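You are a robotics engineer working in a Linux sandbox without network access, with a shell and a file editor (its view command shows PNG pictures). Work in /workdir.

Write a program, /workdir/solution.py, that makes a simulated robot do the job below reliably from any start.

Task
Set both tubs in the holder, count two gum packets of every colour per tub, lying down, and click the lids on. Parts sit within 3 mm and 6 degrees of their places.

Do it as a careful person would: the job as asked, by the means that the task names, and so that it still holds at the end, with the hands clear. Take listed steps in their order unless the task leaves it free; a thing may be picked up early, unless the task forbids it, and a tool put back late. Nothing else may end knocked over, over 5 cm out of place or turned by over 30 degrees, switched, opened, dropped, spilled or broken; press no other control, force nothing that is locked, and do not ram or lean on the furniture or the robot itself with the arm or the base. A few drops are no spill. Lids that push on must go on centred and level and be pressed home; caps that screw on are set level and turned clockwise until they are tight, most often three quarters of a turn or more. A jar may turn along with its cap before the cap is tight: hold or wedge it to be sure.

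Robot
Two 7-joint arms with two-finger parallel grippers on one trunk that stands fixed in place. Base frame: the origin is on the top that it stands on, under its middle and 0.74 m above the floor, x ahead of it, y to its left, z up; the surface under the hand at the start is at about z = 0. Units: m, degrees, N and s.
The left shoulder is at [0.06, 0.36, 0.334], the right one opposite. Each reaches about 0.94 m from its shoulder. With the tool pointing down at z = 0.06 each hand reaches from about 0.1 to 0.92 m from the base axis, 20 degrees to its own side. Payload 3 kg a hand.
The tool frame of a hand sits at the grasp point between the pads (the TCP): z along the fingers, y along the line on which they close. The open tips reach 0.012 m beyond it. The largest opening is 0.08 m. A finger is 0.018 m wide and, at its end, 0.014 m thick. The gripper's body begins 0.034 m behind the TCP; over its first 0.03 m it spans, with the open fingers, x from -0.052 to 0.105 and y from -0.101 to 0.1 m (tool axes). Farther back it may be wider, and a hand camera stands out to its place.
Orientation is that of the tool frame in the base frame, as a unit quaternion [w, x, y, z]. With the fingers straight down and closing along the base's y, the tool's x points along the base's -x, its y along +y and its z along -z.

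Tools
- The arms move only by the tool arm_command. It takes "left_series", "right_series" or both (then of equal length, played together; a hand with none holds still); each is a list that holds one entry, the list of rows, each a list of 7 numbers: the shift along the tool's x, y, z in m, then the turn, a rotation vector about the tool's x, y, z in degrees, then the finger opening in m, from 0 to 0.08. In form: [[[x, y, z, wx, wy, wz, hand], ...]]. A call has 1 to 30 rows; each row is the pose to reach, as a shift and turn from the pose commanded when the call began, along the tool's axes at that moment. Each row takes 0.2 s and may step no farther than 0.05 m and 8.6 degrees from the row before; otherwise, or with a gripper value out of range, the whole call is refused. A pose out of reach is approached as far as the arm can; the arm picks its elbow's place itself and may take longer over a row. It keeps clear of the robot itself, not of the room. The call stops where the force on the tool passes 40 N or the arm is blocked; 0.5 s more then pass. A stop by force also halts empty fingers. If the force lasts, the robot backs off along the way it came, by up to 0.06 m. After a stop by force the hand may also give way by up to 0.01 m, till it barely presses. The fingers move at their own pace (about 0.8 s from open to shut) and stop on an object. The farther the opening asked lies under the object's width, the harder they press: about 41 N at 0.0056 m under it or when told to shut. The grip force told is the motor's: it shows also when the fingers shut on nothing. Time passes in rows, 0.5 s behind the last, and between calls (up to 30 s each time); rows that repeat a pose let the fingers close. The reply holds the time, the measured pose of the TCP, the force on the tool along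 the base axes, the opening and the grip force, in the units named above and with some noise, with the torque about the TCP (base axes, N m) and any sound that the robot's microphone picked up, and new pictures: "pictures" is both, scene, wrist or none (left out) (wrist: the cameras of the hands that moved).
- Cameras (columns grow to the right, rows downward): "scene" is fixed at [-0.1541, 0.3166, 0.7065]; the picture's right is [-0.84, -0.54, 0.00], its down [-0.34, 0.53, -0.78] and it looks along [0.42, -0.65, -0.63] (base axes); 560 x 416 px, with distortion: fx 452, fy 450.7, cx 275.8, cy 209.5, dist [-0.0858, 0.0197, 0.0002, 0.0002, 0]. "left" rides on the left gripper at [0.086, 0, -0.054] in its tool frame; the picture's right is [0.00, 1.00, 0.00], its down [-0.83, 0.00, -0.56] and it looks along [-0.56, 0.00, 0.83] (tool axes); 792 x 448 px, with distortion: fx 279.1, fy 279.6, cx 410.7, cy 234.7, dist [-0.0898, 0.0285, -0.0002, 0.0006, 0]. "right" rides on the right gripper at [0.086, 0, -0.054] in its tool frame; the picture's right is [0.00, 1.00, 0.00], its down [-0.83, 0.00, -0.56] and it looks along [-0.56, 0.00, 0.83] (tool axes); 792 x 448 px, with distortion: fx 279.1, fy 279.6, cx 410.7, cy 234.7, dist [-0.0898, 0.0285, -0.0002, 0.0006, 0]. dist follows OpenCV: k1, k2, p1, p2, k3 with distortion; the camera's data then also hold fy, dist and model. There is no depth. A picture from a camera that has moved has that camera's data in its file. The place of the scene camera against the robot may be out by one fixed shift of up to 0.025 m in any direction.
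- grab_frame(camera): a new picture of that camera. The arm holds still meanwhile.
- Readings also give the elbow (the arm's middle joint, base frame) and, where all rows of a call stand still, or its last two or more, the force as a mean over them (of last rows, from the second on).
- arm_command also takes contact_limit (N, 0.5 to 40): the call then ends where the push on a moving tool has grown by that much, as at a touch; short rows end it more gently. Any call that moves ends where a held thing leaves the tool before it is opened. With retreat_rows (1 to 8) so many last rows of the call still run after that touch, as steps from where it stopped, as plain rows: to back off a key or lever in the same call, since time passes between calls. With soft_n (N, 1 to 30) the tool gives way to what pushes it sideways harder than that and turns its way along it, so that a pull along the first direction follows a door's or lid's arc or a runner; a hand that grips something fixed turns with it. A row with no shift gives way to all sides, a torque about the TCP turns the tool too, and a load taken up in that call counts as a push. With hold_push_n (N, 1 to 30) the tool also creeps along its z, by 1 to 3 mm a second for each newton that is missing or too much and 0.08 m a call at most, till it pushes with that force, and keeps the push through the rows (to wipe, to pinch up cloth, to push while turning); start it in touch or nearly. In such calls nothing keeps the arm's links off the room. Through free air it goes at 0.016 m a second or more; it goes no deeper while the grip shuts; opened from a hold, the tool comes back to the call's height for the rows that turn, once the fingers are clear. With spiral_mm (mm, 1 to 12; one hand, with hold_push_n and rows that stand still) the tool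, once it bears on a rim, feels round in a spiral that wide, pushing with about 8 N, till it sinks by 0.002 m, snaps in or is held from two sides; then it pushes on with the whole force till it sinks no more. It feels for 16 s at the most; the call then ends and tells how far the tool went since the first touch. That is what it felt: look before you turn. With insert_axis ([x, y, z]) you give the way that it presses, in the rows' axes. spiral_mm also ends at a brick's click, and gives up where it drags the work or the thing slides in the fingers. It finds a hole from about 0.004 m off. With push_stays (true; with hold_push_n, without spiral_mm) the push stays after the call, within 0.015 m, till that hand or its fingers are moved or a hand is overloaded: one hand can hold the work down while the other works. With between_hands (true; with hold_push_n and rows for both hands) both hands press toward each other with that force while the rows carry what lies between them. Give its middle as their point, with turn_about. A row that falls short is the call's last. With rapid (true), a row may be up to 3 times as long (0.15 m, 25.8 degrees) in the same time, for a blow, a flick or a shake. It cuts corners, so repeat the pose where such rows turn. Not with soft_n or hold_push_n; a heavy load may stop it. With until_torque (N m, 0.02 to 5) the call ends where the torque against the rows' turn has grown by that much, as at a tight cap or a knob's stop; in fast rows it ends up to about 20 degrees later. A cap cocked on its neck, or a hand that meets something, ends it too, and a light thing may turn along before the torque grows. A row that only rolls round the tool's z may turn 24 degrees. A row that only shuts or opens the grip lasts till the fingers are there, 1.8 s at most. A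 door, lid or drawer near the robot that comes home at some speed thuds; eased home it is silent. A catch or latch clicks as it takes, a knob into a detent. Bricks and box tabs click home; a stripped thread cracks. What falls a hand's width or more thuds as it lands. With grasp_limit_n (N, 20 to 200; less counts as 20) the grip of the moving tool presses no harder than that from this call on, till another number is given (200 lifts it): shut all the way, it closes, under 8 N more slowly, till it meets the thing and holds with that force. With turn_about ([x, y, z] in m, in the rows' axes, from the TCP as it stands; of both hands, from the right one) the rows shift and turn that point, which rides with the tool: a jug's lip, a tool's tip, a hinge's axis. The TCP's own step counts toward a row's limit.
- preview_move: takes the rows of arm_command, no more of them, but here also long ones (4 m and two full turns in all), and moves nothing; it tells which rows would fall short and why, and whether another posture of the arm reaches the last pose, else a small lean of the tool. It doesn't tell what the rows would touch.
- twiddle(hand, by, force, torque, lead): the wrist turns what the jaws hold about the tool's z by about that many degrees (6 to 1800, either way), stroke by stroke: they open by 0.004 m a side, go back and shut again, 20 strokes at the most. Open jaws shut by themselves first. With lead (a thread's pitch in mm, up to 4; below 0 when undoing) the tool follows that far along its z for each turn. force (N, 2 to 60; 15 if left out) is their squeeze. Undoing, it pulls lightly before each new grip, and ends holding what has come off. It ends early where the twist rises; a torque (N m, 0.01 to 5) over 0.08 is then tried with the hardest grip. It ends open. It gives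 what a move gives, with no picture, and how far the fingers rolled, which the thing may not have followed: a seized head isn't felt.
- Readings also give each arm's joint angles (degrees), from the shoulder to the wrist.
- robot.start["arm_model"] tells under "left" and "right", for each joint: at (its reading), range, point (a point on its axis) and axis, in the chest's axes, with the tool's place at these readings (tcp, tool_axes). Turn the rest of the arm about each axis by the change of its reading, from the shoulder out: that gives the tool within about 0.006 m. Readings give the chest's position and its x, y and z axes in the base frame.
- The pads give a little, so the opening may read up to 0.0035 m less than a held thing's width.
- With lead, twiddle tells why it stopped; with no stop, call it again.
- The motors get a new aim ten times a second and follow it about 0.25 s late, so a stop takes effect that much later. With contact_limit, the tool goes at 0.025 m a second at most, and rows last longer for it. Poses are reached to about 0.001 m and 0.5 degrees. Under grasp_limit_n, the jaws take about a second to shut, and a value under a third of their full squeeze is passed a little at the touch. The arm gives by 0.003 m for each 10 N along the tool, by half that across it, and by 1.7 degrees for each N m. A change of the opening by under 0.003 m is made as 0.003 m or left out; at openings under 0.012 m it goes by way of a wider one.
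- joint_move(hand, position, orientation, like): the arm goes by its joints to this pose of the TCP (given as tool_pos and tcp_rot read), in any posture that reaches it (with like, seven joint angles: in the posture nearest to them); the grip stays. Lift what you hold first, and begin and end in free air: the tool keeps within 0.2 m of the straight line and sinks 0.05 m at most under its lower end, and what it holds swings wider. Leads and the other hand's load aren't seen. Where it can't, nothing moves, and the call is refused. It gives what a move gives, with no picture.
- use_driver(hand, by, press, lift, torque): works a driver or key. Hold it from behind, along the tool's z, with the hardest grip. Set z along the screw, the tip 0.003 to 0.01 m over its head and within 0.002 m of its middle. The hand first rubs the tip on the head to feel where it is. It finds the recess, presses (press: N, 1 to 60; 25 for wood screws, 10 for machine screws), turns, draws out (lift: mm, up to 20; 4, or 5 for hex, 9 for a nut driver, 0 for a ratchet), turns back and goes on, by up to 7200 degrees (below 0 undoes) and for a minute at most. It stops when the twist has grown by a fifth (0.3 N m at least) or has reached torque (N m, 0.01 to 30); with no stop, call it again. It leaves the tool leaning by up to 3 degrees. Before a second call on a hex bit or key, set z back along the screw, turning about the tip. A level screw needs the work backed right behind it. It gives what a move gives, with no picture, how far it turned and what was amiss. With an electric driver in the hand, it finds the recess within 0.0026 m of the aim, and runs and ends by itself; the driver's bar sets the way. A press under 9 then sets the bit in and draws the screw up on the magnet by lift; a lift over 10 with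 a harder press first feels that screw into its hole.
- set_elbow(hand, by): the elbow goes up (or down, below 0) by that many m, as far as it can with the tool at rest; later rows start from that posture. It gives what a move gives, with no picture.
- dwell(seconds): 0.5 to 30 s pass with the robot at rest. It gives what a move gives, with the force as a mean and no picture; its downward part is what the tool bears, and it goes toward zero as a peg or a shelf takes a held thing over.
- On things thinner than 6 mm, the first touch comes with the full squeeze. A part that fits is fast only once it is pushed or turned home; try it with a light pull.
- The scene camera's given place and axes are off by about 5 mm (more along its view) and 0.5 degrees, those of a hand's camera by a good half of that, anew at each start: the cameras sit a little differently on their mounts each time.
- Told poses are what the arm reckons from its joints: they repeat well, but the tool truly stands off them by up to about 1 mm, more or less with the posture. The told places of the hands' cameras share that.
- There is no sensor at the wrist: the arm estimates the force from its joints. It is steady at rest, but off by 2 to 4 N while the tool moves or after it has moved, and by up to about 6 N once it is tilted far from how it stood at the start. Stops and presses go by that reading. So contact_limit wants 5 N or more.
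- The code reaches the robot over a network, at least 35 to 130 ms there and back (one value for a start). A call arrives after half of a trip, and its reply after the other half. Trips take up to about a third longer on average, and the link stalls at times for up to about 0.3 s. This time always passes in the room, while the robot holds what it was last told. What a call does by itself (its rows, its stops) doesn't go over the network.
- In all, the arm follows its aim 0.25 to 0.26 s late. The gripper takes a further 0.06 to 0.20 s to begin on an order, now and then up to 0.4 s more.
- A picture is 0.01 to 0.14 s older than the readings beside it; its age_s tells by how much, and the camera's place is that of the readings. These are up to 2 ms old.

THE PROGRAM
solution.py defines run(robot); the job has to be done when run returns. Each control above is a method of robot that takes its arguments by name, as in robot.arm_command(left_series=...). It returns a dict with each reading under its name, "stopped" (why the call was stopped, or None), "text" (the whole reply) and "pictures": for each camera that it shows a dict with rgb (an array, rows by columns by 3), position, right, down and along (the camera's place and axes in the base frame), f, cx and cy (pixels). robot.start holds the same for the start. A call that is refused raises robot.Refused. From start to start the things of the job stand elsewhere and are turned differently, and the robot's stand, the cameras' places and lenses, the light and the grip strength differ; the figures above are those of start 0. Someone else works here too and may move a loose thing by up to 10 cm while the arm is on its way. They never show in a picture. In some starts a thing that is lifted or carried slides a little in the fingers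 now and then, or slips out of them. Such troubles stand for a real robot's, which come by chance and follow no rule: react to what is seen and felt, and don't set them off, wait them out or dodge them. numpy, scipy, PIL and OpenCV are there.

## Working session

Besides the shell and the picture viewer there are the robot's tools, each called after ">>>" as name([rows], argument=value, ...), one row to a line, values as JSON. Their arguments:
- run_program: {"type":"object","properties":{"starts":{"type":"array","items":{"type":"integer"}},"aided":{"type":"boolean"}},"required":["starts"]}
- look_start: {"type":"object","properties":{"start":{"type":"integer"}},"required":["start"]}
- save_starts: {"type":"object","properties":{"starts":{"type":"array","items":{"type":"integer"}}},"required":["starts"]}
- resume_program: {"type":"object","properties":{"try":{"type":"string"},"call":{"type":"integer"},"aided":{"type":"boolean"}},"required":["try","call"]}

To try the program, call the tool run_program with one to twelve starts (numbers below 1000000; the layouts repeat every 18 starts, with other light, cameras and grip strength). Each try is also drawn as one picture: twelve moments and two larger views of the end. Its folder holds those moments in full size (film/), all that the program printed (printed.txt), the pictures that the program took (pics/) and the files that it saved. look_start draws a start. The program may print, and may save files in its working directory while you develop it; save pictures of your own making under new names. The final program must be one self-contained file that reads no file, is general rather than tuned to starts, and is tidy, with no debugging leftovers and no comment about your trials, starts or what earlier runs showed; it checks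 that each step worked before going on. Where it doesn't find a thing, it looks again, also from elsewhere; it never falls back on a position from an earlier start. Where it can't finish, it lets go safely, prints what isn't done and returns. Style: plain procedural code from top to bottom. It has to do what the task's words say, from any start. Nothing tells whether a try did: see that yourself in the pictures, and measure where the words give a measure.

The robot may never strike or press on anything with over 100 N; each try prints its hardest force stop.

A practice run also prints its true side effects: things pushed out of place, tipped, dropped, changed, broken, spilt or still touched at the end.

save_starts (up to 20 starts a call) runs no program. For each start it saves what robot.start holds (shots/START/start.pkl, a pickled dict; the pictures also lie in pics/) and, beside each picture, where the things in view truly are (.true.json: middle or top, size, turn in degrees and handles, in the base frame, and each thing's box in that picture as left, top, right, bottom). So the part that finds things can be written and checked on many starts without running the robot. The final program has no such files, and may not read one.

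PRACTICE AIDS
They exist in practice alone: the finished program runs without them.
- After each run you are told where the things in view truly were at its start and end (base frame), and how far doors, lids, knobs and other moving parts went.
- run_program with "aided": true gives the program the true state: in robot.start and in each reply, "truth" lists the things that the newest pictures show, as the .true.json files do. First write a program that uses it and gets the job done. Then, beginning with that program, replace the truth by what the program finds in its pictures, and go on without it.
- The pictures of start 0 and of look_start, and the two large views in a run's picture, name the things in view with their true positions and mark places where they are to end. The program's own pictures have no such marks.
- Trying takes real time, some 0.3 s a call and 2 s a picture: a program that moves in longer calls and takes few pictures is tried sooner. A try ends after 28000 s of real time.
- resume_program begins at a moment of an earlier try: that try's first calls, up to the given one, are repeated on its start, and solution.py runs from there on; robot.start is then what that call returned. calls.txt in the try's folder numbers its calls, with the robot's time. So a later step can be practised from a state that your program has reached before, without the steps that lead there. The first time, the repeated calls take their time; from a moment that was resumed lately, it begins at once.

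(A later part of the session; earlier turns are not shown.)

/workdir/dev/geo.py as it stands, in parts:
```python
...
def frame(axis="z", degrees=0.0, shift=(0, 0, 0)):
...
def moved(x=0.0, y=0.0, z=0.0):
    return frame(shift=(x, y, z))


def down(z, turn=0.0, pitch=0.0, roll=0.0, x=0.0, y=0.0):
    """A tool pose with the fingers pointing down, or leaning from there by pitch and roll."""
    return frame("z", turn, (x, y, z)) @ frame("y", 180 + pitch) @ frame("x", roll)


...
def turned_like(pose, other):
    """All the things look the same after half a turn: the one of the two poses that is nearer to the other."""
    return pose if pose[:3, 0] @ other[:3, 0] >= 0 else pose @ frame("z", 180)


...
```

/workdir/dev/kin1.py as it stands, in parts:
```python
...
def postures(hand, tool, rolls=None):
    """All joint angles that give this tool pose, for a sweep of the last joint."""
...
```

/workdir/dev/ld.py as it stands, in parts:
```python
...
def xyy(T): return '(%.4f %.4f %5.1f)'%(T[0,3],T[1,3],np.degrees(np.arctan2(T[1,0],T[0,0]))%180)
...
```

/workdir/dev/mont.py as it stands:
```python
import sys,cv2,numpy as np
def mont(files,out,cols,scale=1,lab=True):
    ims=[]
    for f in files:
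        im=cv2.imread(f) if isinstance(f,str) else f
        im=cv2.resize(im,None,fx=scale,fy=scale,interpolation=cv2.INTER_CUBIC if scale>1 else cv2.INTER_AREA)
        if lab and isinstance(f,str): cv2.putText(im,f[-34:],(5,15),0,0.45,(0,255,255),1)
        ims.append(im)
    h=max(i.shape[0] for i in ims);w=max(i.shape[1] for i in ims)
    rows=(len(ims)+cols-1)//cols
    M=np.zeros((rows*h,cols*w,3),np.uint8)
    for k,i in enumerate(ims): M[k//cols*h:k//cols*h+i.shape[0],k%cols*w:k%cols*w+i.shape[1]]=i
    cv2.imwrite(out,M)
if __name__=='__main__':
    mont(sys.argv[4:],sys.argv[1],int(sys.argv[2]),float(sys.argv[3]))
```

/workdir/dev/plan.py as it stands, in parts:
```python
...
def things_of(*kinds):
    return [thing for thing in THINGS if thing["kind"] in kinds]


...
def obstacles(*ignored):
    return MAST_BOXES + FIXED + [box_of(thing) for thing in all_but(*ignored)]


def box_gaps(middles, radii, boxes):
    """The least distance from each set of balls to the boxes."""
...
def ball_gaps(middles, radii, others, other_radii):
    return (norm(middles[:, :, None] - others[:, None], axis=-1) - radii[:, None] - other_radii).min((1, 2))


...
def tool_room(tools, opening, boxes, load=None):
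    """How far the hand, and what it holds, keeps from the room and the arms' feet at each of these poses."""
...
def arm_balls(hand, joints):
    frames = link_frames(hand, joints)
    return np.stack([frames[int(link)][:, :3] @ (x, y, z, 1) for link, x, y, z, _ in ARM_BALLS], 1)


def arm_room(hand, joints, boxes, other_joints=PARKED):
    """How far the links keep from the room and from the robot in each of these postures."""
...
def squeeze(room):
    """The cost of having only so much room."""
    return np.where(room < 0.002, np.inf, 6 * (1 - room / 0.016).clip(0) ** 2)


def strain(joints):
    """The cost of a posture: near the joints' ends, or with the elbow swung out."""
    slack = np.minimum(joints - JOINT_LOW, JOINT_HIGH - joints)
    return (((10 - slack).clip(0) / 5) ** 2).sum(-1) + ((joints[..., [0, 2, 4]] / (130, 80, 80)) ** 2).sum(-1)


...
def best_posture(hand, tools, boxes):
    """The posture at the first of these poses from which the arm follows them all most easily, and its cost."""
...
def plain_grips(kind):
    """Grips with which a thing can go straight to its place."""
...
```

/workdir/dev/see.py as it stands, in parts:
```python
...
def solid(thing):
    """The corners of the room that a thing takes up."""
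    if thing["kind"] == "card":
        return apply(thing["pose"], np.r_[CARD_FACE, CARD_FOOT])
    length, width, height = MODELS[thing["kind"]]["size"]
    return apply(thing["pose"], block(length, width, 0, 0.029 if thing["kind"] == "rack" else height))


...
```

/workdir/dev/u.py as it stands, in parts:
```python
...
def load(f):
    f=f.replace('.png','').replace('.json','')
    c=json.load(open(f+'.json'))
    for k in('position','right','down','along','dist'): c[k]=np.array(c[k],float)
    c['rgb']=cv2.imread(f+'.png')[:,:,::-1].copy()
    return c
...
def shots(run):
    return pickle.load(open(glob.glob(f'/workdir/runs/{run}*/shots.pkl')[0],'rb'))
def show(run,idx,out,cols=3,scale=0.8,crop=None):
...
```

```bash
cd /workdir; cat dev/exp_base.py; cat dev/exp4.py; cat dev/u.py; ls runs; ls v
```

```text
import pickle,time
S={'aim':{}}
LOG=open('log.txt','w')
def log(*a): print(*a,file=LOG,flush=True)
def down(x,y,z,yaw,pitch=0,roll=0):
    return frame('z',yaw,(x,y,z))@frame('y',180)@frame('y',pitch)@frame('x',roll)
def pose(h):
    r=S['r']; q=r[h+'_tcp_rot']; T=moved(*r[h+'_tool_pos']); T[:3,:3]=Rotation.from_quat([*q[1:],q[0]]).as_matrix(); return T
def note(h,r,what):
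    S['r']=r; T=pose(h); A=S['aim'][h]
    extra={k[:30]:str(v)[:60] for k,v in r.items() if k not in KEYS and not k.startswith(('left_','right_','right j','left j','stop'))}
    if what!='glide' or extra or r['stopped']: log(what,h,r['t'],r[h+'_tool_pos'],'F',r[h+'_ft_force'],'op',r[h+'_opening'],r[h+'_gripper_force'],(r['stopped'] or '')[:70],extra)
    if 0: log(what,h,'t',r['t'],'p',r[h+'_tool_pos'],'err',np.round((T-A)[:3,3]*1000,1),np.round(Rotation.from_matrix(T[:3,:3]@A[:3,:3].T).as_rotvec(degrees=True),2),'F',r[h+'_ft_force'],'op',r[h+'_opening'],r[h+'_gripper_force'],'q',r[h+'_joint angles'],r['stopped'],{k:v for k,v in r.items() if k not in KEYS and not k.startswith(('left_','right_','right j','left j'))})
    if r['stopped'] or any('out of reach' in k for k in r): S['aim'][h]=T
KEYS=('text','t','pictures','truth','stopped','chest position','chest axes')
def glide(robot,h,T,op,step=0.04,rest=0,what='glide',**kw):
    A=S['aim'][h]; D=np.linalg.inv(A)@T; d=D[:3,3]; w=Rotation.from_matrix(D[:3,:3]).as_rotvec(degrees=True)
    n=int(max(np.linalg.norm(d)/step,np.linalg.norm(w)/8))+1
    rows=[[*(d*min(k,n)/n),*(w*min(k,n)/n),op] for k in range(1,n+1+rest)]
    r=robot.arm_command(**{h+'_series':[rows]},**kw); S['aim'][h]=T; note(h,r,what); return r
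def jmove(robot,h,T,like=None):
    q0=np.array(S['r'][h+'_joint angles'])
    if like is None:
        Q=postures(h,T); like=Q[np.argmin(((Q-q0)**2).sum(1)*0.2+Q[:,2]**2+Q[:,4]**2*.3)]
    q=Rotation.from_matrix(T[:3,:3]).as_quat(); t=time.time()
    r=robot.joint_move(hand=h,position=T[:3,3].tolist(),orientation=[q[3],*q[:3]],like=np.array(like).tolist())
    if 0: log('  like',np.round(like,1),'real',round(time.time()-t,1))
    S['aim'][h]=T; note(h,r,'glide'); return r
SHOTS=[]
def shot(robot,h,tag):
    r=robot.grab_frame(camera=h); SHOTS.append((tag,h,r['pictures'][h],r.get('truth'),S['r'][h+'_opening']))
    pickle.dump(SHOTS,open('shots.pkl','wb')); return r
def begin(robot):
    S['r']=robot.start
    for h in('left','right'): S['aim'][h]=pose(h)

def path(robot,h,pts,what='glide',**kw):
    A=S['aim'][h]; rows=[]; last=A
    for T,op,step in pts:
        n=int(np.linalg.norm((T-last)[:3,3])/step)+1
        for k in range(1,n+1):
            M=T.copy(); M[:3,3]=last[:3,3]+(T-last)[:3,3]*k/n; D=np.linalg.inv(A)@M
            rows.append([*D[:3,3],*Rotation.from_matrix(D[:3,:3]).as_rotvec(degrees=True),op])
        last=T
    r=robot.arm_command(**{h+'_series':[rows]},**kw); S['aim'][h]=last; note(h,r,what); return r
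import os
def inside(r,py): log('   ',sorted([(round((t['centre'][1]-py)*1000),round((t['centre'][0]-.2705)*1000),round(t['centre'][2]*1000),int(t['yaw']),t['tilt']) for t in r['truth'] if abs(t['centre'][1]-py)<0.045 and abs(t['centre'][0]-.27)<.04]))
def run(robot):
    K=int(os.getcwd().split('start')[-1])//18
    begin(robot)
    for h in('left','right'):
        T=S['aim'][h].copy();T[2,3]=0.38;glide(robot,h,T,0.08)
    jmove(robot,'left',down(0.3,0.7,0.35,50))
    HX,HY=0.2705,-0.0305
    h='right'
    if K==1:
        for y,z in((0.036,0.2),(-0.06,0.15),(0.03,0.15),(0.12,0.15),(0.03,0.25),(-0.07,0.25)):
            jmove(robot,h,down(0.46+0.45*(z-0.1),y,z+0.03,0,pitch=-10)); glide(robot,h,S['aim'][h],0.08,rest=1); shot(robot,h,'card')
    for (x,y,a),py in(((0.473,-0.271,-84+180),HY-0.052),((0.362,0.022,-7),HY+0.052)):
        jmove(robot,h,down(x,y,0.30,a))
        glide(robot,h,down(x,y,0.052,a),0.08,step=0.03)
        glide(robot,h,S['aim'][h],0.0,grasp_limit_n=20)
        glide(robot,h,down(x,y,0.16,a),0.0)
        jmove(robot,h,down(HX,py,0.16,90))
        glide(robot,h,down(HX,py,0.08,90),0.0,rest=2)
        glide(robot,h,down(HX,py,0.052,90),0.0,contact_limit=8,what='insert')
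        glide(robot,h,S['aim'][h],0.08)
        glide(robot,h,down(HX,py,0.2,90),0.08)
    py=HY+0.052
    jmove(robot,h,down(HX,py,0.14,0))
    glide(robot,h,down(HX,py,0.14,0),0.028)
    packs=[(0.331,0.249,1),(0.331,0.203,1),(0.332,0.157,1),(0.253,0.248,1),(0.253,0.202,1),(0.254,0.156,1),(0.330,0.295,1),(0.285,-0.229,-10)]
    A=0.007; zg=(0.034,0.036,0.034,0.032)[K%4]
    seq=[(A,),(-.004,A),(-.004,A),(-.004,A,-A),(.004,-A),(.004,-A),(.004,-A,A),(-.004,)]
    for k,(x,y,a) in enumerate(packs):
        if k==7: jmove(robot,h,down(x,y,0.13,a))
        glide(robot,h,down(x,y,0.13,a),0.028)
        glide(robot,h,down(x,y,zg,a),0.028,step=0.025)
        glide(robot,h,S['aim'][h],0.0)
        glide(robot,h,down(x,y,0.13,a),0.0)
        if k==7: jmove(robot,h,down(HX,py,0.13,0))
        glide(robot,h,down(HX,py+seq[k][0],0.115,0),0.0,rest=2); shot(robot,h,'over')
        P=lambda dy,dz=0: down(HX,py+dy,0.0475+dz,0)
        r=path(robot,h,[(P(seq[k][0],0.02),0,0.02),(P(seq[k][0]),0,0.007)]+[(P(d),0,0.004) for d in seq[k][1:]]+[(P(seq[k][-1]),0,1)],what='lower')
        r=glide(robot,h,S['aim'][h],0.0115,rest=2); inside(r,py)
        r=glide(robot,h,P(seq[k][-1],0.07),0.0115)
        r=glide(robot,h,down(HX,py,0.13,0),0.028,pictures='wrist'); inside(r,py); SHOTS.append(('in',h,r['pictures'][h],r['truth'],0.028))
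    for (x,y,a),py in(((0.143,0.054,94),HY+0.052),((0.399,-0.411,27),HY-0.052)):
        glide(robot,h,down(*S['aim'][h][:2,3],0.2,0),0.08)
        jmove(robot,h,down(x,y,0.17,a))
        glide(robot,h,down(x,y,0.10,a),0.08,rest=2); shot(robot,h,'lid hover')
        glide(robot,h,down(x,y,0.03,a),0.08,rest=2)
        glide(robot,h,down(x,y,(0.015,0.018)[K%2],a),0.08,contact_limit=6,what='lid down')
        glide(robot,h,S['aim'][h],0.0,what='close',grasp_limit_n=(200,30)[K//2%2]); shot(robot,h,'lid closed')
        glide(robot,h,down(x,y,0.13,a),0.0,rest=2); shot(robot,h,'lid held')
        jmove(robot,h,down(HX,py,0.13,90))
        glide(robot,h,down(HX,py,0.105,90),0.0,rest=2); shot(robot,h,'lid over')
        glide(robot,h,down(HX,py,0.075,90),0.0,contact_limit=5,what='lid touch',step=0.002); shot(robot,h,'lid touch')
        if py<HY:
            glide(robot,h,S['aim'][h],0.08); glide(robot,h,down(HX,py,0.13,90),0.08,rest=2); shot(robot,h,'lid loose')
            glide(robot,h,S['aim'][h],0.0)
            glide(robot,h,down(HX,py,0.11,90),0.0)
            glide(robot,h,down(HX,py,0.08,90),0.0,contact_limit=5,what='tip touch',step=0.002)
        for k in range(10):
            T=S['aim'][h].copy();T[2,3]-=0.0015
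            r=glide(robot,h,T,0.0,rest=2,what='press')
            if r[h+'_ft_force'][2]>30: break
        shot(robot,h,'lid pressed')
        if py>HY:
            T=S['aim'][h].copy();T[2,3]+=0.02
            r=glide(robot,h,T,0.0,rest=2,what='pull',step=0.003); inside(r,py); shot(robot,h,'lid pulled')
            glide(robot,h,down(HX,py,0.075,90),0.0,contact_limit=5,what='lid touch',step=0.002)
            glide(robot,h,S['aim'][h],0.08)
        glide(robot,h,down(HX,py,0.17,90),0.08,rest=2); r=shot(robot,h,'lid on'); inside(r,py)
    jmove(robot,h,down(HX+0.0,HY,0.17,0,pitch=0)); glide(robot,h,down(HX+0.1,HY,0.13,180,pitch=-10)@frame('z',0),0.08,rest=2) if 0 else 0
    glide(robot,h,down(HX-0.06,HY,0.13,0,pitch=-15),0.08,rest=2); shot(robot,h,'side')
import numpy as np,cv2,json,glob,pickle,sys
sys.path.insert(0,'/workdir/dev')
from mont import mont
def load(f):
    f=f.replace('.png','').replace('.json','')
    c=json.load(open(f+'.json'))
    for k in('position','right','down','along','dist'): c[k]=np.array(c[k],float)
    c['rgb']=cv2.imread(f+'.png')[:,:,::-1].copy()
    return c
def proj(c,P):
    d=np.asarray(P,float)-c['position']
    z=d@c['along']; x=d@c['right']/z; y=d@c['down']/z
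    k1,k2,p1,p2,k3=c['dist']; r=x*x+y*y; g=1+r*(k1+r*(k2+r*k3))
    u=x*g+2*p1*x*y+p2*(r+2*x*x); v=y*g+p1*(r+2*y*y)+2*p2*x*y
    out=np.stack([c['f']*u+c['cx'],c['fy']*v+c['cy']],-1)
    out[z<0.01]=-1e4
    return out
def ray(c,uv):
    K=np.array([[c['f'],0,c['cx']],[0,c['fy'],c['cy']],[0,0,1]])
    n=cv2.undistortPointsIter(np.array(uv,float).reshape(-1,1,2),K,c['dist'],None,None,(3,40,1e-9)).reshape(-1,2)
    d=n[:,:1]*c['right']+n[:,1:]*c['down']+c['along']
    return d/np.linalg.norm(d,axis=1)[:,None]
def ortho(c,cx,cy,z,hx,hy,res,grid=0.01):
    # up=+x, left=+y
    xs=cx+hx-np.arange(int(2*hx/res))*res; ys=cy+hy-np.arange(int(2*hy/res))*res
    P=np.stack([*np.meshgrid(xs,ys,indexing='ij'),np.full((len(xs),len(ys)),z)],-1)
    uv=proj(c,P).astype(np.float32)
    im=cv2.remap(c['rgb'][:,:,::-1].copy(),uv[...,0],uv[...,1],cv2.INTER_CUBIC)
    if grid:
        for x in np.arange(np.ceil(xs[-1]/grid),np.floor(xs[0]/grid)+1)*grid:
            r=int(round((xs[0]-x)/res)); im[min(r,len(xs)-1),::6]=(255,0,0); cv2.putText(im,'%d'%round(x*1000),(0,r),0,0.35,(255,255,0),1)
        for y in np.arange(np.ceil(ys[-1]/grid),np.floor(ys[0]/grid)+1)*grid:
            r=int(round((ys[0]-y)/res)); im[::6,min(r,len(ys)-1)]=(255,0,0); cv2.putText(im,'%d'%round(y*1000),(r,10),0,0.35,(255,255,0),1)
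    return im
def survey(i):
    d=glob.glob(f'/workdir/runs/00[45]_start{i}/log.pkl')[0]
    return [l[1] for l in pickle.load(open(d,'rb'))]
def truth(i):
    return json.load(open(f'/workdir/shots/{i%18}/pics/000_scene.true.json'))['things']
def shots(run):
    return pickle.load(open(glob.glob(f'/workdir/runs/{run}*/shots.pkl')[0],'rb'))
def show(run,idx,out,cols=3,scale=0.8,crop=None):
    S=shots(run);ims=[]
    for k in idx:
        im=S[k][2]['rgb'][:,:,::-1].copy()
        if crop: im=im[crop[1]:crop[3],crop[0]:crop[2]].copy()
        im=cv2.resize(im,None,fx=scale,fy=scale,interpolation=cv2.INTER_CUBIC if scale>1 else cv2.INTER_AREA)
        cv2.putText(im,f'{k} {S[k][0]}',(5,15),0,0.5,(0,255,255),1); ims.append(im)
    mont(ims,out,cols)
002_start5
003_start5
004_start0
004_start1
004_start2
004_start3
004_start4
004_start5
004_start6
004_start7
004_start8
005_start10
005_start11
005_start12
005_start13
005_start14
005_start15
005_start16
005_start17
005_start9
006_start5
007_start5
008_start23
008_start41
008_start5
008_start59
008_start77
008_start95
009_start23
009_start41
009_start5
010_start23
010_start41
010_start5
a.png
b.png
c.png
o1.txt
o2.txt
w0.pkl
w1.pkl
w10.pkl
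w11.pkl
w12.pkl
w13.pkl
w14.pkl
w15.pkl
w16.pkl
w17.pkl
w2.pkl
w3.pkl
w4.pkl
w5.pkl
w6.pkl
w7.pkl
w8.pkl
w9.pkl
```

View /workdir/start0/pics/000_scene.png

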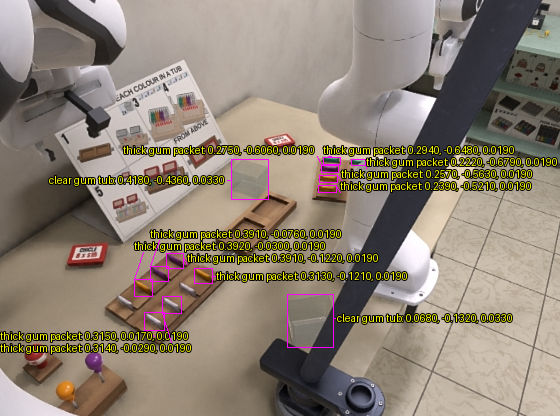

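```bash
cd /workdir; cat > dev/t8.py <<'E'
exec(open('/workdir/dev/ld.py').read())
for r in ('010_start23','009_start23','008_start23'):
    try:
        S=shots(r); print(r,[(k,s[0]) for k,s in enumerate(S)])
    except Exception as e: print(r,e)
E
python3 dev/t8.py
```

```text
010_start23 list index out of range
009_start23 [(0, 'card'), (1, 'card'), (2, 'card'), (3, 'card'), (4, 'card'), (5, 'card'), (6, 'over'), (7, 'in'), (8, 'over'), (9, 'in'), (10, 'over'), (11, 'in'), (12, 'over'), (13, 'in'), (14, 'over'), (15, 'in'), (16, 'over'), (17, 'in'), (18, 'over'), (19, 'in'), (20, 'over'), (21, 'in'), (22, 'lid hover'), (23, 'lid closed'), (24, 'lid held'), (25, 'lid over'), (26, 'lid touch'), (27, 'lid pressed'), (28, 'lid pulled'), (29, 'lid on'), (30, 'lid hover'), (31, 'lid closed'), (32, 'lid held'), (33, 'lid over'), (34, 'lid touch'), (35, 'lid loose'), (36, 'lid pressed'), (37, 'lid on'), (38, 'side')]
008_start23 [(0, 'in'), (1, 'in'), (2, 'in'), (3, 'in'), (4, 'in'), (5, 'in'), (6, 'in'), (7, 'in'), (8, 'lid hover'), (9, 'lid low'), (10, 'lid closed'), (11, 'lid held'), (12, 'lid over'), (13, 'lid touch'), (14, 'lid pressed'), (15, 'lid pulled'), (16, 'lid on')]
```

```bash
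cd /workdir; cat > dev/t8.py <<'E'
exec(open('/workdir/dev/ld.py').read())
show('009_start23',[0,1,2,3,4,5],'v/a.png',2,1.0)
show('009_start23',[6,7,12,13,20,21,22,25,26,29,35,38],'v/b.png',3,0.7)
E
python3 dev/t8.py
```

```text
(no output)
```

View /workdir/v/a.png

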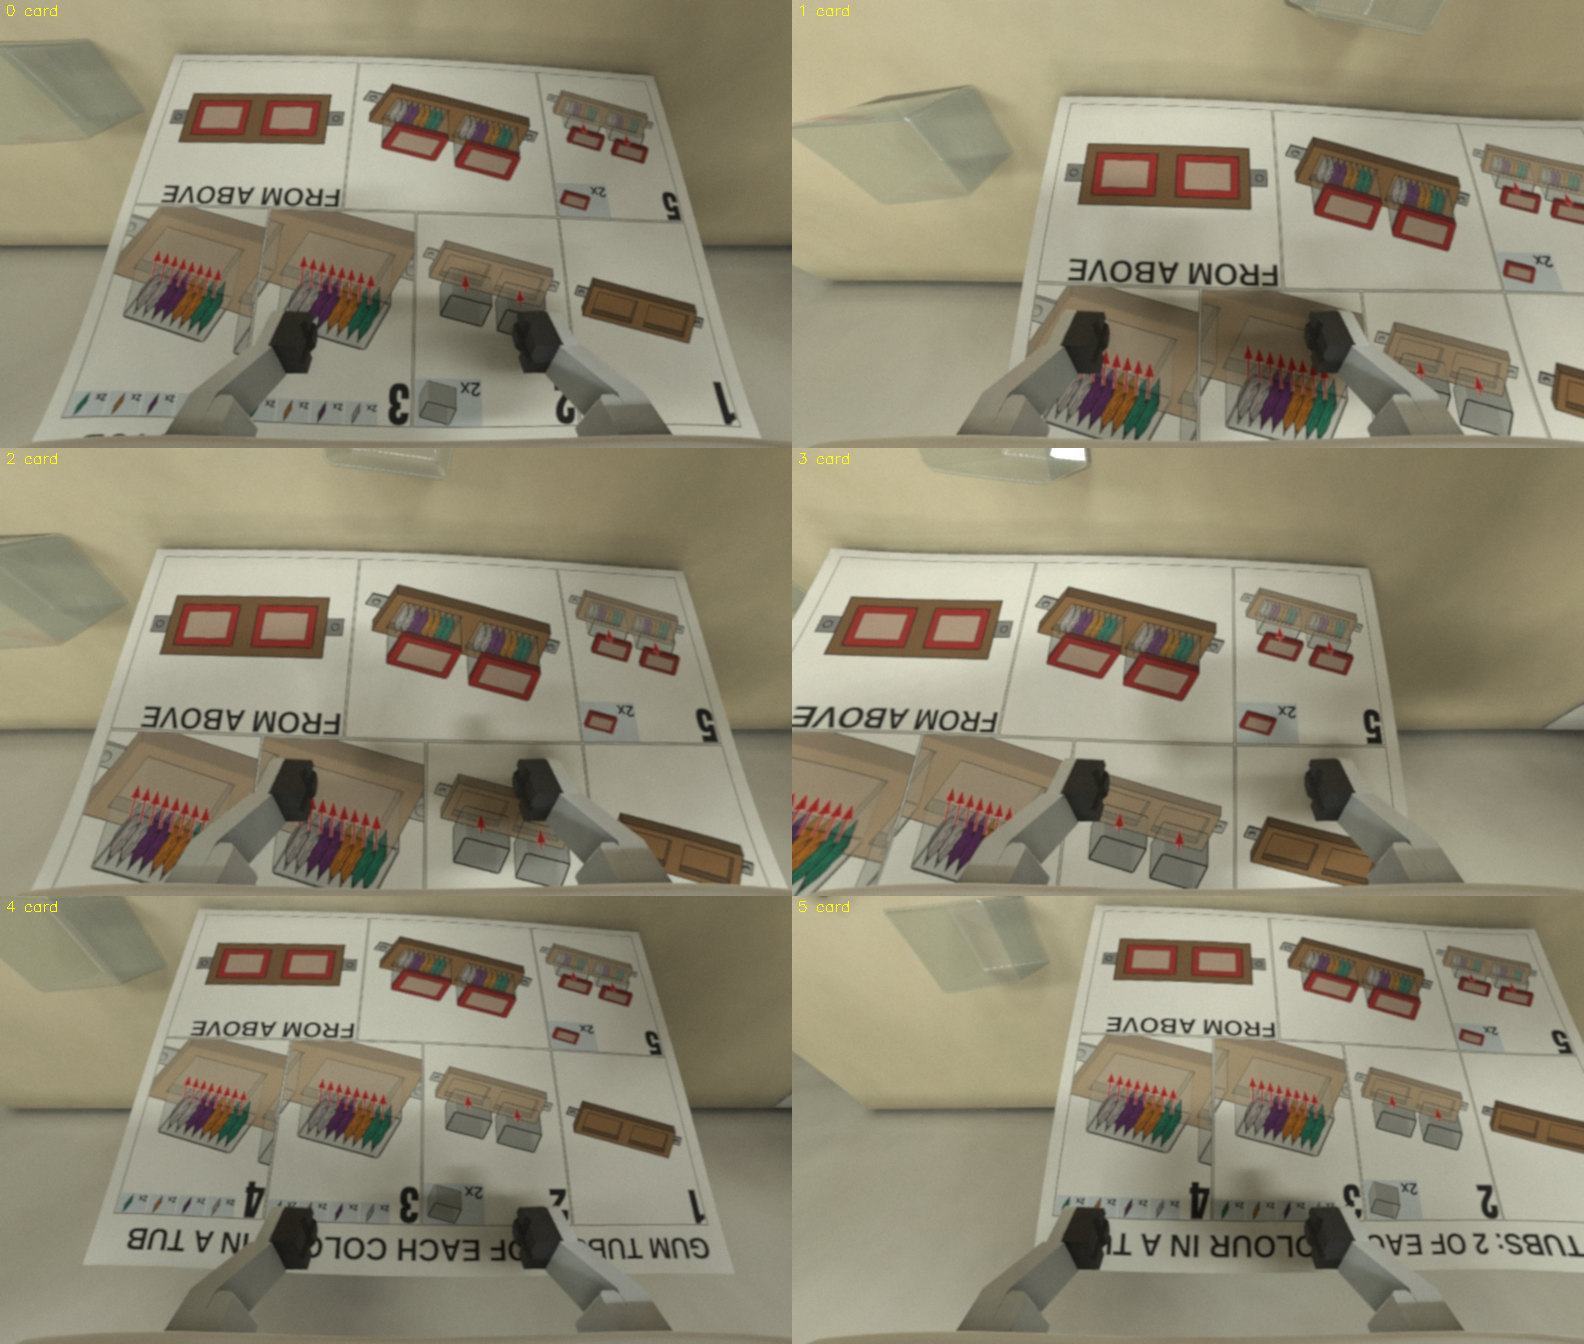

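View /workdir/v/b.png

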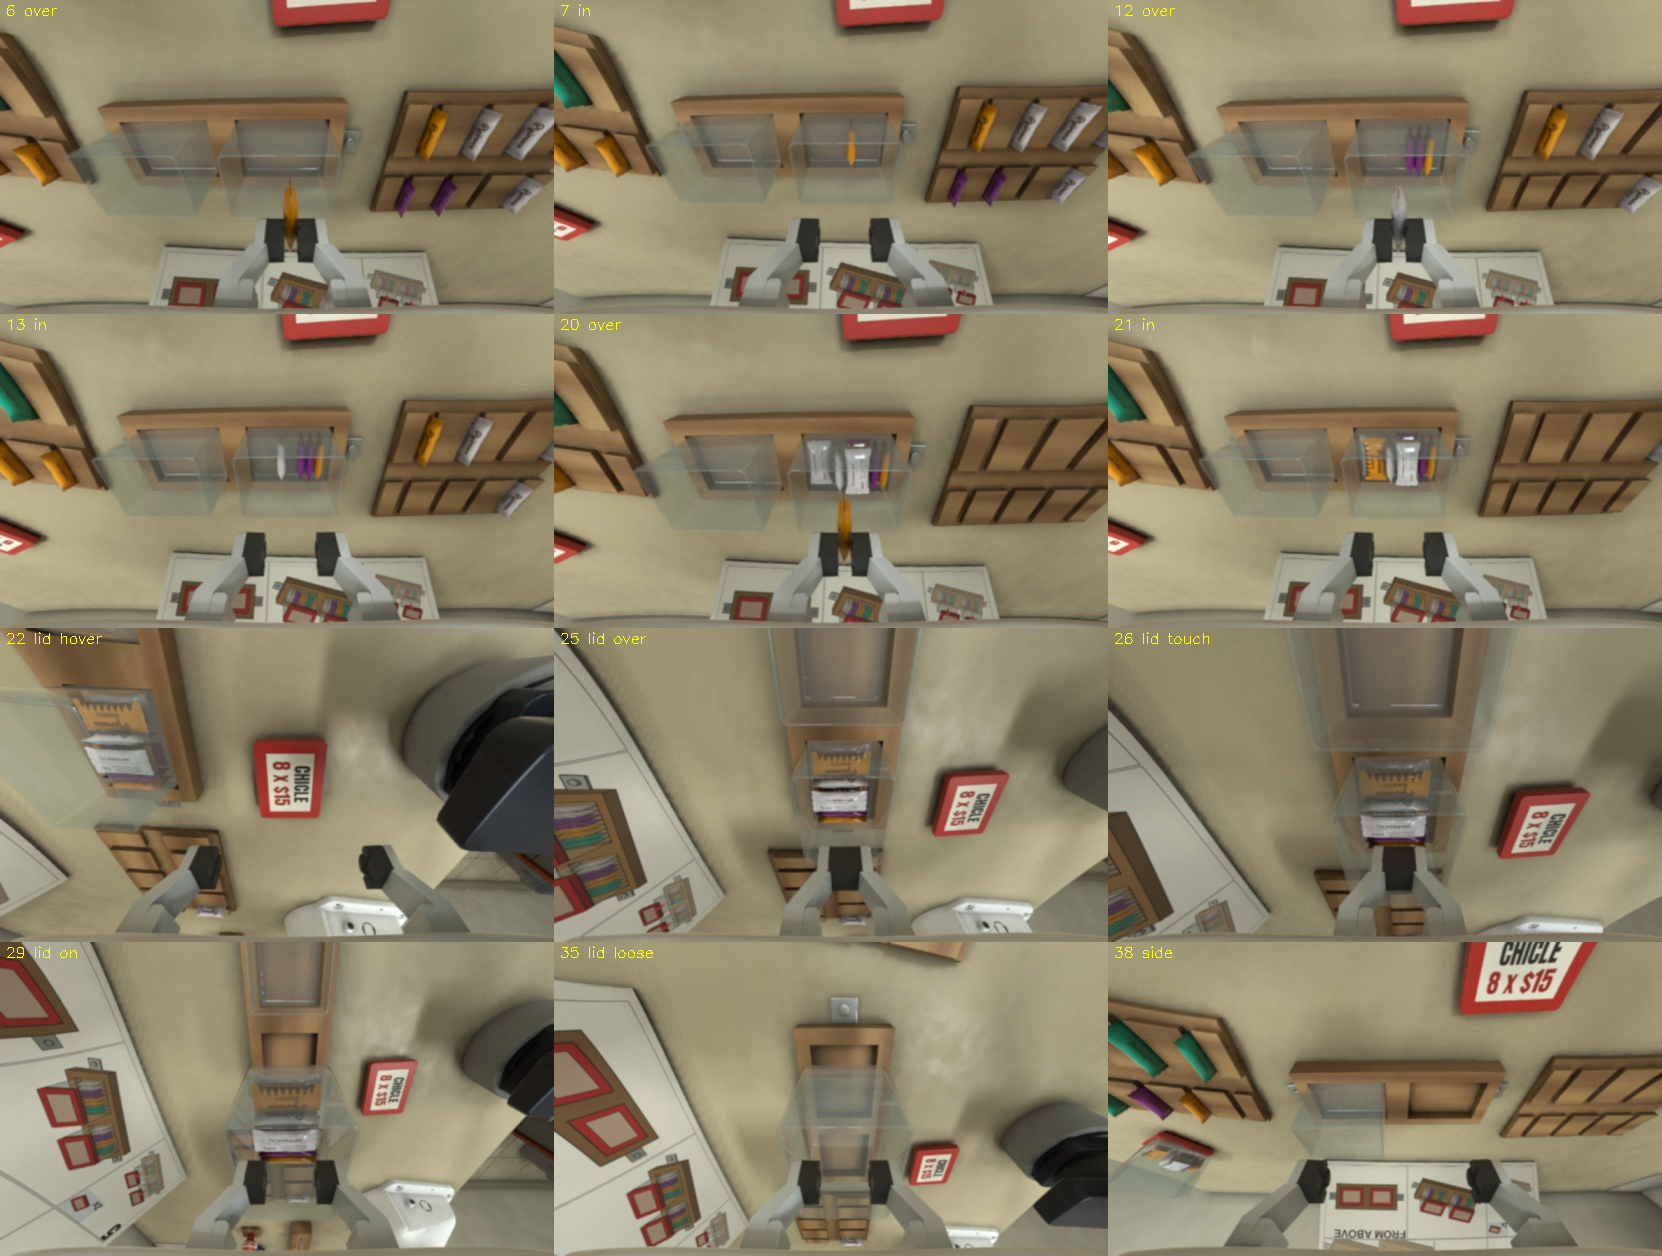

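```bash
cd /workdir; cat > dev/t9.py <<'E'
exec(open('/workdir/dev/ld.py').read())
def setup(i):
    things,cl=pickle.load(open(f'v/w{i}.pkl','rb')); THINGS[:]=things
    wall=max(solid(t)[:,0].max() for t in things if t['kind']=='card')
    FIXED[:]=cl+[(moved(wall+0.1,0,0.5),np.array([0.1,2,1]))]
    for h in HANDS: ARMS[h]={'joints':PARKED+20,'opening':0.08,'load':None}
    H=things_of('holder')[0]; H['pose']=turned_like(H['pose'],frame('z',90))
    for r in things_of('rack'): THINGS.extend({'kind':'green','pose':r['pose']@s} for s in SLOTS)
    return H
def why(hand,joints,boxes):
    middles, radii = arm_balls(hand, joints), ARM_BALLS[:, 4]
    links, outer = slice(UPPER_ARM.stop, -4), slice(UPPER_ARM.stop, None)
    own = ball_gaps(middles[:, FOREARM], radii[FOREARM], middles[:, UPPER_ARM], radii[UPPER_ARM])
    other = ball_gaps(middles[:, outer], radii[outer], arm_balls(OTHER[hand], PARKED), radii)
    room = np.minimum(box_gaps(middles[:, links], radii[links], boxes), (middles[..., 2] - radii)[:, links].min(1))
    return np.c_[own,other,room]*1000
if __name__=='__main__':
  for i in (0,6,7,8,13,16):
    H=setup(i); boxes=obstacles(H,*things_of('tub'))
    for p in POCKETS:
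        print(i,xyy(H['pose']@p))
        for nm,g,d in(('tub',plain_grips('tub')[0],np.eye(4)),('pk',plain_grips('green')[0],frame('z',90,(0,0,.013)))):
            for turn in (0,180):
                tool=H['pose']@p@d@frame('z',turn)@inv(g['hold'])
                s=''
                for T in (tool,moved(z=.11-tool[2,3])@tool,moved(z=.15-tool[2,3])@tool):
                    Q=postures('right',T)
                    if not len(Q): s+=' | none'; continue
                    c=strain(Q)+squeeze(arm_room('right',Q,boxes)); k=np.argmin(c) if np.isfinite(c).any() else np.argmin(strain(Q))
                    s+=' | %.1f %s %s'%(c[k],Q[k].round().astype(int),why('right',Q[k],boxes)[0].round().astype(int))
                print('  ',nm,turn,'room %.0f'%(1000*tool_room([tool,moved(z=.09)@tool],0.08 if nm=='tub' else .012,boxes).min()),s)
E
python3 dev/t9.py
```

```text
0 (0.3206 -0.2778  90.0)
   tub 0 room 74  | 2.8 [ -27   24   57  155  119  -23 -183] [119 461 145] | 4.6 [ -41  -46   83  172   75   47 -120] [ 47 300  49] | 4.4 [ -38  -68   78  172   75   70 -120] [ 49 283  29]
   tub 180 room 74  | 2.8 [-27  24  57 155 119 -23  -3] [119 461 145] | 4.5 [-31  13  56 149 154 -26 -42] [116 500 188] | 4.4 [-38 -68  78 172  75  70  60] [ 49 283  29]
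   pk 0 room 77  | 2.4 [-24  26  56 156 111 -23  96] [126 459 132] | 4.5 [-31  13  56 149 154 -26  48] [118 500 188] | 5.4 [ -28  -45   64  174   59   48 -201] [ 43 340 235]
   pk 180 room 71  | 2.3 [ 75  11 -38 169  70   7 -33] [ 90 390 132] | 4.5 [ -31   13   56  149  154  -26 -132] [112 500 188] | 4.4 [-38 -68  78 172  75  70 -30] [ 49 283  29]
0 (0.3205 -0.3818  90.0)
   tub 0 room 60  | 2.8 [  44   25  -62  158 -114  -24    9] [ 51 456 145] | 4.6 [  48   12  -61  151 -154  -25   54] [ 97 470 195] | 8.8 [  79   12  -92  151 -156  -32   57] [ 67 449 235]
   tub 180 room 60  | 2.8 [  44   25  -62  158 -114  -24 -171] [ 51 456 145] | 4.6 [  48   12  -61  151 -154  -25 -126] [ 97 470 195] | 8.8 [ 91 -12 -88 151 156 -32 -66] [ 67 555 211]
   pk 0 room 78  | 2.4 [  41   26  -60  160 -105  -23  -90] [ 41 458 133] | 4.6 [  48   12  -61  151 -154  -25  -36] [102 470 195] | 8.8 [ 91 -12 -88 151 156 -32  24] [ 87 555 211]
   pk 180 room 54  | 2.4 [  41   26  -60  160 -105  -23   90] [ 41 458 133] | 4.6 [ -58   12   61  151  153  -25 -153] [ 95 549 190] | 8.8 [  91  -12  -88  151  156  -32 -156] [ 86 555 211]
6 (0.3188 -0.2749  90.2)
   tub 0 room 44  | 2.8 [ -28   25   59  155  117  -24 -180] [118 456 145] | 4.7 [ -40  -48   83  172   77   49 -120] [ 47 296  46] | 4.4 [ -38  -70   79  172   76   72 -120] [ 48 283  27]
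   tub 180 room 44  | 2.8 [-28  25  59 155 117 -24   0] [118 456 145] | 4.5 [-30  13  55 149 154 -26 -42] [116 496 194] | 4.4 [-38 -70  79 172  76  72  60] [ 48 283  27]
   pk 0 room 64  | 2.4 [-26  27  58 157 108 -24  99] [124 454 133] | 4.5 [-30  13  55 149 154 -26  48] [117 496 194] | 5.4 [ -28  -46   65  174   60   49 -201] [ 43 337 235]
   pk 180 room 55  | 2.4 [ 77  11 -39 169  71   7 -33] [ 89 388 133] | 4.5 [ -30   13   55  149  154  -26 -132] [112 496 194] | 4.4 [-38 -70  79 172  76  72 -30] [ 48 283  27]
6 (0.3191 -0.3789  90.2)
   tub 0 room 58  | 2.7 [  44   24  -63  158 -113  -23    9] [ 49 454 145] | 4.6 [  50   12  -62  152 -154  -25   54] [ 95 468 195] | 8.8 [  81   12  -93  151 -156  -32   57] [ 66 446 235]
   tub 180 room 58  | 2.7 [  44   24  -63  158 -113  -23 -171] [ 49 454 145] | 4.6 [  50   12  -62  152 -154  -25 -126] [ 95 468 195] | 8.7 [ 91 -14 -86 151 154 -32 -63] [ 66 560 213]
   pk 0 room 81  | 2.4 [  41   26  -60  160 -105  -23  -90] [ 39 457 132] | 4.6 [  50   12  -62  152 -154  -25  -36] [100 468 195] | 8.7 [ 91 -14 -86 151 154 -32  27] [ 85 560 213]
   pk 180 room 52  | 2.4 [  41   26  -60  160 -105  -23   90] [ 39 457 133] | 4.6 [ -58   12   61  152  154  -25 -153] [ 93 546 194] | 8.7 [  91  -14  -86  151  154  -32 -153] [ 84 560 213]
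7 (0.3191 -0.3783  90.0)
   tub 0 room 58  | 2.7 [  45   25  -63  159 -113  -24    9] [ 48 453 145] | 4.6 [  50   12  -62  152 -153  -25   54] [ 95 467 195] | 8.8 [ -99  -13   87  151 -156  -32   57] [ 66 445 235]
   tub 180 room 58  | 2.7 [  45   25  -63  159 -113  -24 -171] [ 48 453 145] | 4.6 [  50   12  -62  152 -153  -25 -126] [ 95 467 195] | 8.7 [ 91 -14 -86 151 154 -32 -63] [ 66 559 235]
   pk 0 room 65  | 2.4 [  42   26  -60  160 -104  -23  -90] [ 38 456 132] | 4.6 [  50   12  -62  152 -153  -25  -36] [100 467 195] | 8.7 [ 91 -14 -86 151 154 -32  27] [ 85 559 235]
   pk 180 room 52  | 2.4 [  42   26  -60  160 -104  -23   90] [ 38 456 132] | 4.6 [ -57   12   61  152  154  -25 -153] [ 93 546 195] | 8.7 [  91  -14  -86  151  154  -32 -153] [ 84 559 235]
7 (0.3191 -0.4823  90.0)
   tub 0 room 74  | 2.3 [  63   18  -68  168   72   17 -165] [ 75 424 145] | 3.7 [ -88  -53   87  169   79   55 -165] [ 61 265 111] | 3.5 [ -86  -75   81  169   78   77 -165] [ 63 254  66]
   tub 180 room 78  | 2.3 [ 63  18 -68 168  72  17  15] [ 75 424 145] | 3.7 [-88 -53  87 169  79  55  15] [ 61 265 111] | 3.5 [-86 -75  81 169  78  77  15] [ 63 254  66]
   pk 0 room 60  | 1.5 [ 29  11 -36 168  65   7 108] [ 99 483 132] | 3.7 [-88 -53  87 169  79  55 105] [ 61 265 111] | 3.5 [-86 -75  81 169  78  77 105] [ 63 254  66]
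   pk 180 room 60  | 1.5 [ 29  11 -36 168  65   7 -72] [ 99 483 132] | 3.7 [-88 -53  87 169  79  55 -75] [ 61 265 111] | 3.5 [-86 -75  81 169  78  77 -75] [ 63 254  66]
8 (0.3200 -0.3797  90.0)
   tub 0 room 59  | 2.8 [  44   25  -63  158 -113  -24    9] [ 50 454 145] | 4.6 [  49   12  -61  151 -153  -25   54] [ 96 468 195] | 8.8 [  80   12  -93  151 -156  -32   57] [ 66 447 235]
   tub 180 room 59  | 2.8 [  44   25  -63  158 -113  -24 -171] [ 50 454 145] | 4.6 [  49   12  -61  151 -153  -25 -126] [ 96 468 195] | 8.8 [ 91 -14 -87 151 154 -32 -63] [ 67 560 195]
   pk 0 room 72  | 2.4 [  41   26  -60  160 -105  -23  -90] [ 39 456 132] | 4.6 [  49   12  -61  151 -153  -25  -36] [101 468 195] | 8.8 [ 91 -14 -87 151 154 -32  27] [ 86 560 195]
   pk 180 room 53  | 2.4 [  41   26  -60  160 -105  -23   90] [ 39 456 133] | 4.6 [ -58   12   61  151  154  -25 -153] [ 94 547 175] | 8.8 [  91  -14  -87  151  154  -32 -153] [ 85 560 195]
8 (0.3200 -0.4837  90.0)
   tub 0 room 86  | 2.2 [  63   18  -68  168   71   17 -165] [ 76 425 145] | 3.6 [ -89  -52   87  169   78   53 -165] [ 63 268 115] | 3.4 [ -86  -73   81  169   78   75 -165] [ 64 257  70]
   tub 180 room 86  | 2.2 [ 63  18 -68 168  71  17  15] [ 76 425 145] | 3.6 [-89 -52  87 169  78  53  15] [ 63 268 115] | 3.4 [-86 -73  81 169  78  75  15] [ 64 257  70]
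   pk 0 room 81  | 1.4 [ 29  11 -37 168  65   8 108] [ 99 484 132] | 3.6 [-89 -52  87 169  78  53 105] [ 63 268 115] | 3.4 [-86 -73  81 169  78  75 105] [ 64 257  70]
   pk 180 room 81  | 1.4 [ 29  11 -37 168  65   8 -72] [ 99 484 132] | 3.6 [-89 -52  87 169  78  53 -75] [ 63 268 115] | 3.4 [-86 -73  81 169  78  75 -75] [ 64 257  70]
13 (0.3235 -0.1789  89.8)
   tub 0 room 88  | 0.8 [-12   8  36 167 -36   8 -30] [ 46 453 145] | 1.7 [-24 -16  70 168  42  23 -84] [ 73 356 164] | 1.4 [-16 -30  62 167  46  37 -87] [ 80 341 145]
   tub 180 room 88  | 0.9 [ -31   12   52  165  -53   12 -198] [ 30 446 145] | 1.7 [-24 -16  70 168  42  23  96] [ 73 356 164] | 1.4 [-16 -30  62 167  46  37  93] [ 80 341 145]
   pk 0 room 80  | 0.5 [   4   10   19  166  -39    5 -117] [ 63 444 132] | 1.7 [ -24  -16   70  168   42   23 -174] [ 73 356 164] | 1.4 [ -16  -30   62  167   46   37 -177] [ 80 341 145]
   pk 180 room 81  | 0.5 [  4  10  19 166 -39   5  63] [ 63 444 132] | 1.7 [-24 -16  70 168  42  23   6] [ 73 356 164] | 1.4 [-16 -30  62 167  46  37   3] [ 80 341 145]
13 (0.3232 -0.2829  89.8)
   tub 0 room 75  | 2.8 [ -29   25   58  155  118  -24 -183] [119 467 132] | 4.4 [ -44  -55   86  171   80   56 -123] [ 50 281  25] | 4.4 [ -39  -64   76  172   73   66 -120] [ 49 286  29]
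   tub 180 room 75  | 2.8 [-29  25  58 155 118 -24  -3] [119 467 132] | 4.4 [-44 -55  86 171  80  56  57] [ 50 281  25] | 4.4 [-39 -64  76 172  73  66  60] [ 49 286  29]
   pk 0 room 74  | 2.4 [-27  27  57 156 109 -24  96] [126 464 133] | 4.6 [-33  14  57 149 153 -26  48] [118 506 122] | 5.3 [ -29  -44   63  174   58   47 -201] [ 44 346 235]
   pk 180 room 72  | 2.3 [ 71  11 -36 169  69   7 -33] [ 92 395 133] | 4.4 [-44 -55  86 171  80  56 -33] [ 50 281  25] | 4.4 [-39 -64  76 172  73  66 -30] [ 49 286  29]
16 (0.2224 -0.0295  89.9)
   tub 0 room 42  | 0.2 [ 50  10  11 160 -11  10 -18] [136 279  85] | 0.2 [ 46  -1  18 162   1  19 -27] [138 278  85] | 0.2 [ 50 -10  15 162   6  28 -30] [146 278  88]
   tub 180 room 42  | 0.2 [  50   10   11  160  -11   10 -198] [136 268  85] | 1.5 [ -34   12   90  160  -33   23 -183] [ 74 263 123] | 0.6 [  82  -10  -20  162   -7   28 -201] [147 250 102]
   pk 0 room 66  | 0.2 [  54   13    7  160  -11    8 -108] [141 270  75] | 0.2 [  46   -1   18  162    1   19 -117] [138 257  85] | 0.2 [  50  -10   15  162    6   28 -120] [146 244  88]
   pk 180 room 36  | 0.2 [ 54  13   7 160 -11   8  72] [141 270  75] | 0.2 [ 46  -1  18 162   1  19  63] [138 257  85] | 0.2 [ 50 -10  15 162   6  28  60] [146 244  88]
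16 (0.2223 -0.1335  89.9)
   tub 0 room 65  | 2.8 [  10   25   57  153  119  -24 -147] [128 273  99] | 3.9 [ -6 -49  85 171  77  50 -84] [ 53 298  57] | 3.7 [ -4 -71  79 171  76  73 -84] [ 54 295  46]
   tub 180 room 73  | 2.8 [ 10  25  57 153 119 -24  33] [128 273  99] | 3.9 [ -6 -49  85 171  77  50  96] [ 53 298  57] | 3.7 [ -4 -71  79 171  76  73  96] [ 54 295  46]
   pk 0 room 53  | 2.5 [ 109   11  -36  169   67    7 -174] [ 94 304  66] | 3.9 [  -6  -49   85  171   77   50 -174] [ 53 298  57] | 3.7 [  -4  -71   79  171   76   73 -174] [ 54 295  46]
   pk 180 room 53  | 2.4 [ 12  27  56 155 111 -24 -48] [131 269  85] | 3.9 [ -6 -49  85 171  77  50   6] [ 53 298  57] | 3.7 [ -4 -71  79 171  76  73   6] [ 54 295  46]
```

```bash
cd /workdir; cat > dev/t10.py <<'E'
__name__='x'
exec(open('/workdir/dev/t9.py').read())
for i,xy in ((5,(0.183,-0.352)),(15,(0.123,0.251)),(16,(0.110,0.251))):
    H=setup(i)
    t=min(things_of('green'),key=lambda t:norm(t['pose'][:2,3]-xy))
    r=min(things_of('rack'),key=lambda t:norm(t['pose'][:2,3]-xy))
    print(i,xyy(t['pose']),'rack',xyy(r['pose']))
    # other packets gone
    THINGS[:]=[x for x in THINGS if x['kind']!='green' or x is t]
    boxes=obstacles(t); res=[]
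    for turn in (0,180,90,270):
      for pitch in range(-60,61,10):
        for roll in (0,11,-11,20,-20):
          for x in (0,.015,-.015):
            if turn%180 and x: continue
            T=t['pose']@down(0.0225,turn,pitch,roll,x); op=0.064 if turn%180 else 0.028
            rm=tool_room([T,moved(z=.015)@T],op,boxes).min()
            if rm<0.002: continue
            for h in HANDS:
                j,c=best_posture(h,[moved(z=.015)@T,T],boxes)
                if np.isfinite(c): res.append((round(c+float(squeeze(rm)),1),h,turn,pitch,roll,x,round(rm*1000),j.round().astype(int).tolist()))
    res.sort(key=lambda r:r[0]+abs(r[3])/20+abs(r[4])/8); print(len(res)); [print('  ',r) for r in res[:8]]
E
time python3 dev/t10.py
```

```text
5 (0.1828 -0.3520 170.3) rack (0.2329 -0.2906  80.3)
0
15 (0.1226 0.2514  12.9) rack (0.1761 0.1929 102.9)
0
16 (0.1099 0.2511 176.9) rack (0.1451 0.1801  86.9)
0
real	0m1.053s
user	0m1.143s
sys	0m0.055s
```

```bash
cd /workdir; cat > dev/t10.py <<'E'
__name__='x'
exec(open('/workdir/dev/t9.py').read())
for i,xy in ((5,(0.183,-0.352)),(15,(0.123,0.251)),(16,(0.110,0.251))):
    H=setup(i)
    t=min(things_of('green'),key=lambda t:norm(t['pose'][:2,3]-xy))
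    r=min(things_of('rack'),key=lambda t:norm(t['pose'][:2,3]-xy))
    print(i,xyy(t['pose']),'rack',xyy(r['pose']))
    # other packets gone
    THINGS[:]=[x for x in THINGS if x['kind']!='green' or x is t]
    boxes=obstacles(t); res=[]
    for turn in (0,180,90,270):
      for pitch in range(-60,61,10):
        for roll in (0,11,-11,20,-20):
          for x in (0,.015,-.015):
           for z in (.0225,.0265):
            if turn%180 and x: continue
            T=t['pose']@down(z,turn,pitch,roll,x); op=0.064 if turn%180 else 0.028
            rm=tool_room([T,moved(z=.015)@T],op,boxes).min(); rm2=tool_room([T,moved(z=.015)@T],op,[]).min()
            if rm<0.0: continue
            cs=[round(best_posture(h,[moved(z=.015)@T,T],boxes)[1],1) for h in HANDS]
            res.append((round(rm*1000,1),round(rm2*1000,1),turn,pitch,roll,x,z,cs))
    res.sort(key=lambda r:-r[0]); print(len(res)); [print('  ',r) for r in res[:4]]
    res=[r for r in res if np.isfinite(min(r[-1]))]; print(len(res)); [print('  ',r) for r in res[:8]]
E
time python3 dev/t10.py
```

```text
5 (0.1828 -0.3520 170.3) rack (0.2329 -0.2906  80.3)
0
0
15 (0.1226 0.2514  12.9) rack (0.1761 0.1929 102.9)
0
0
16 (0.1099 0.2511 176.9) rack (0.1451 0.1801  86.9)
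0
0
real	0m2.035s
user	0m2.162s
sys	0m0.056s
```

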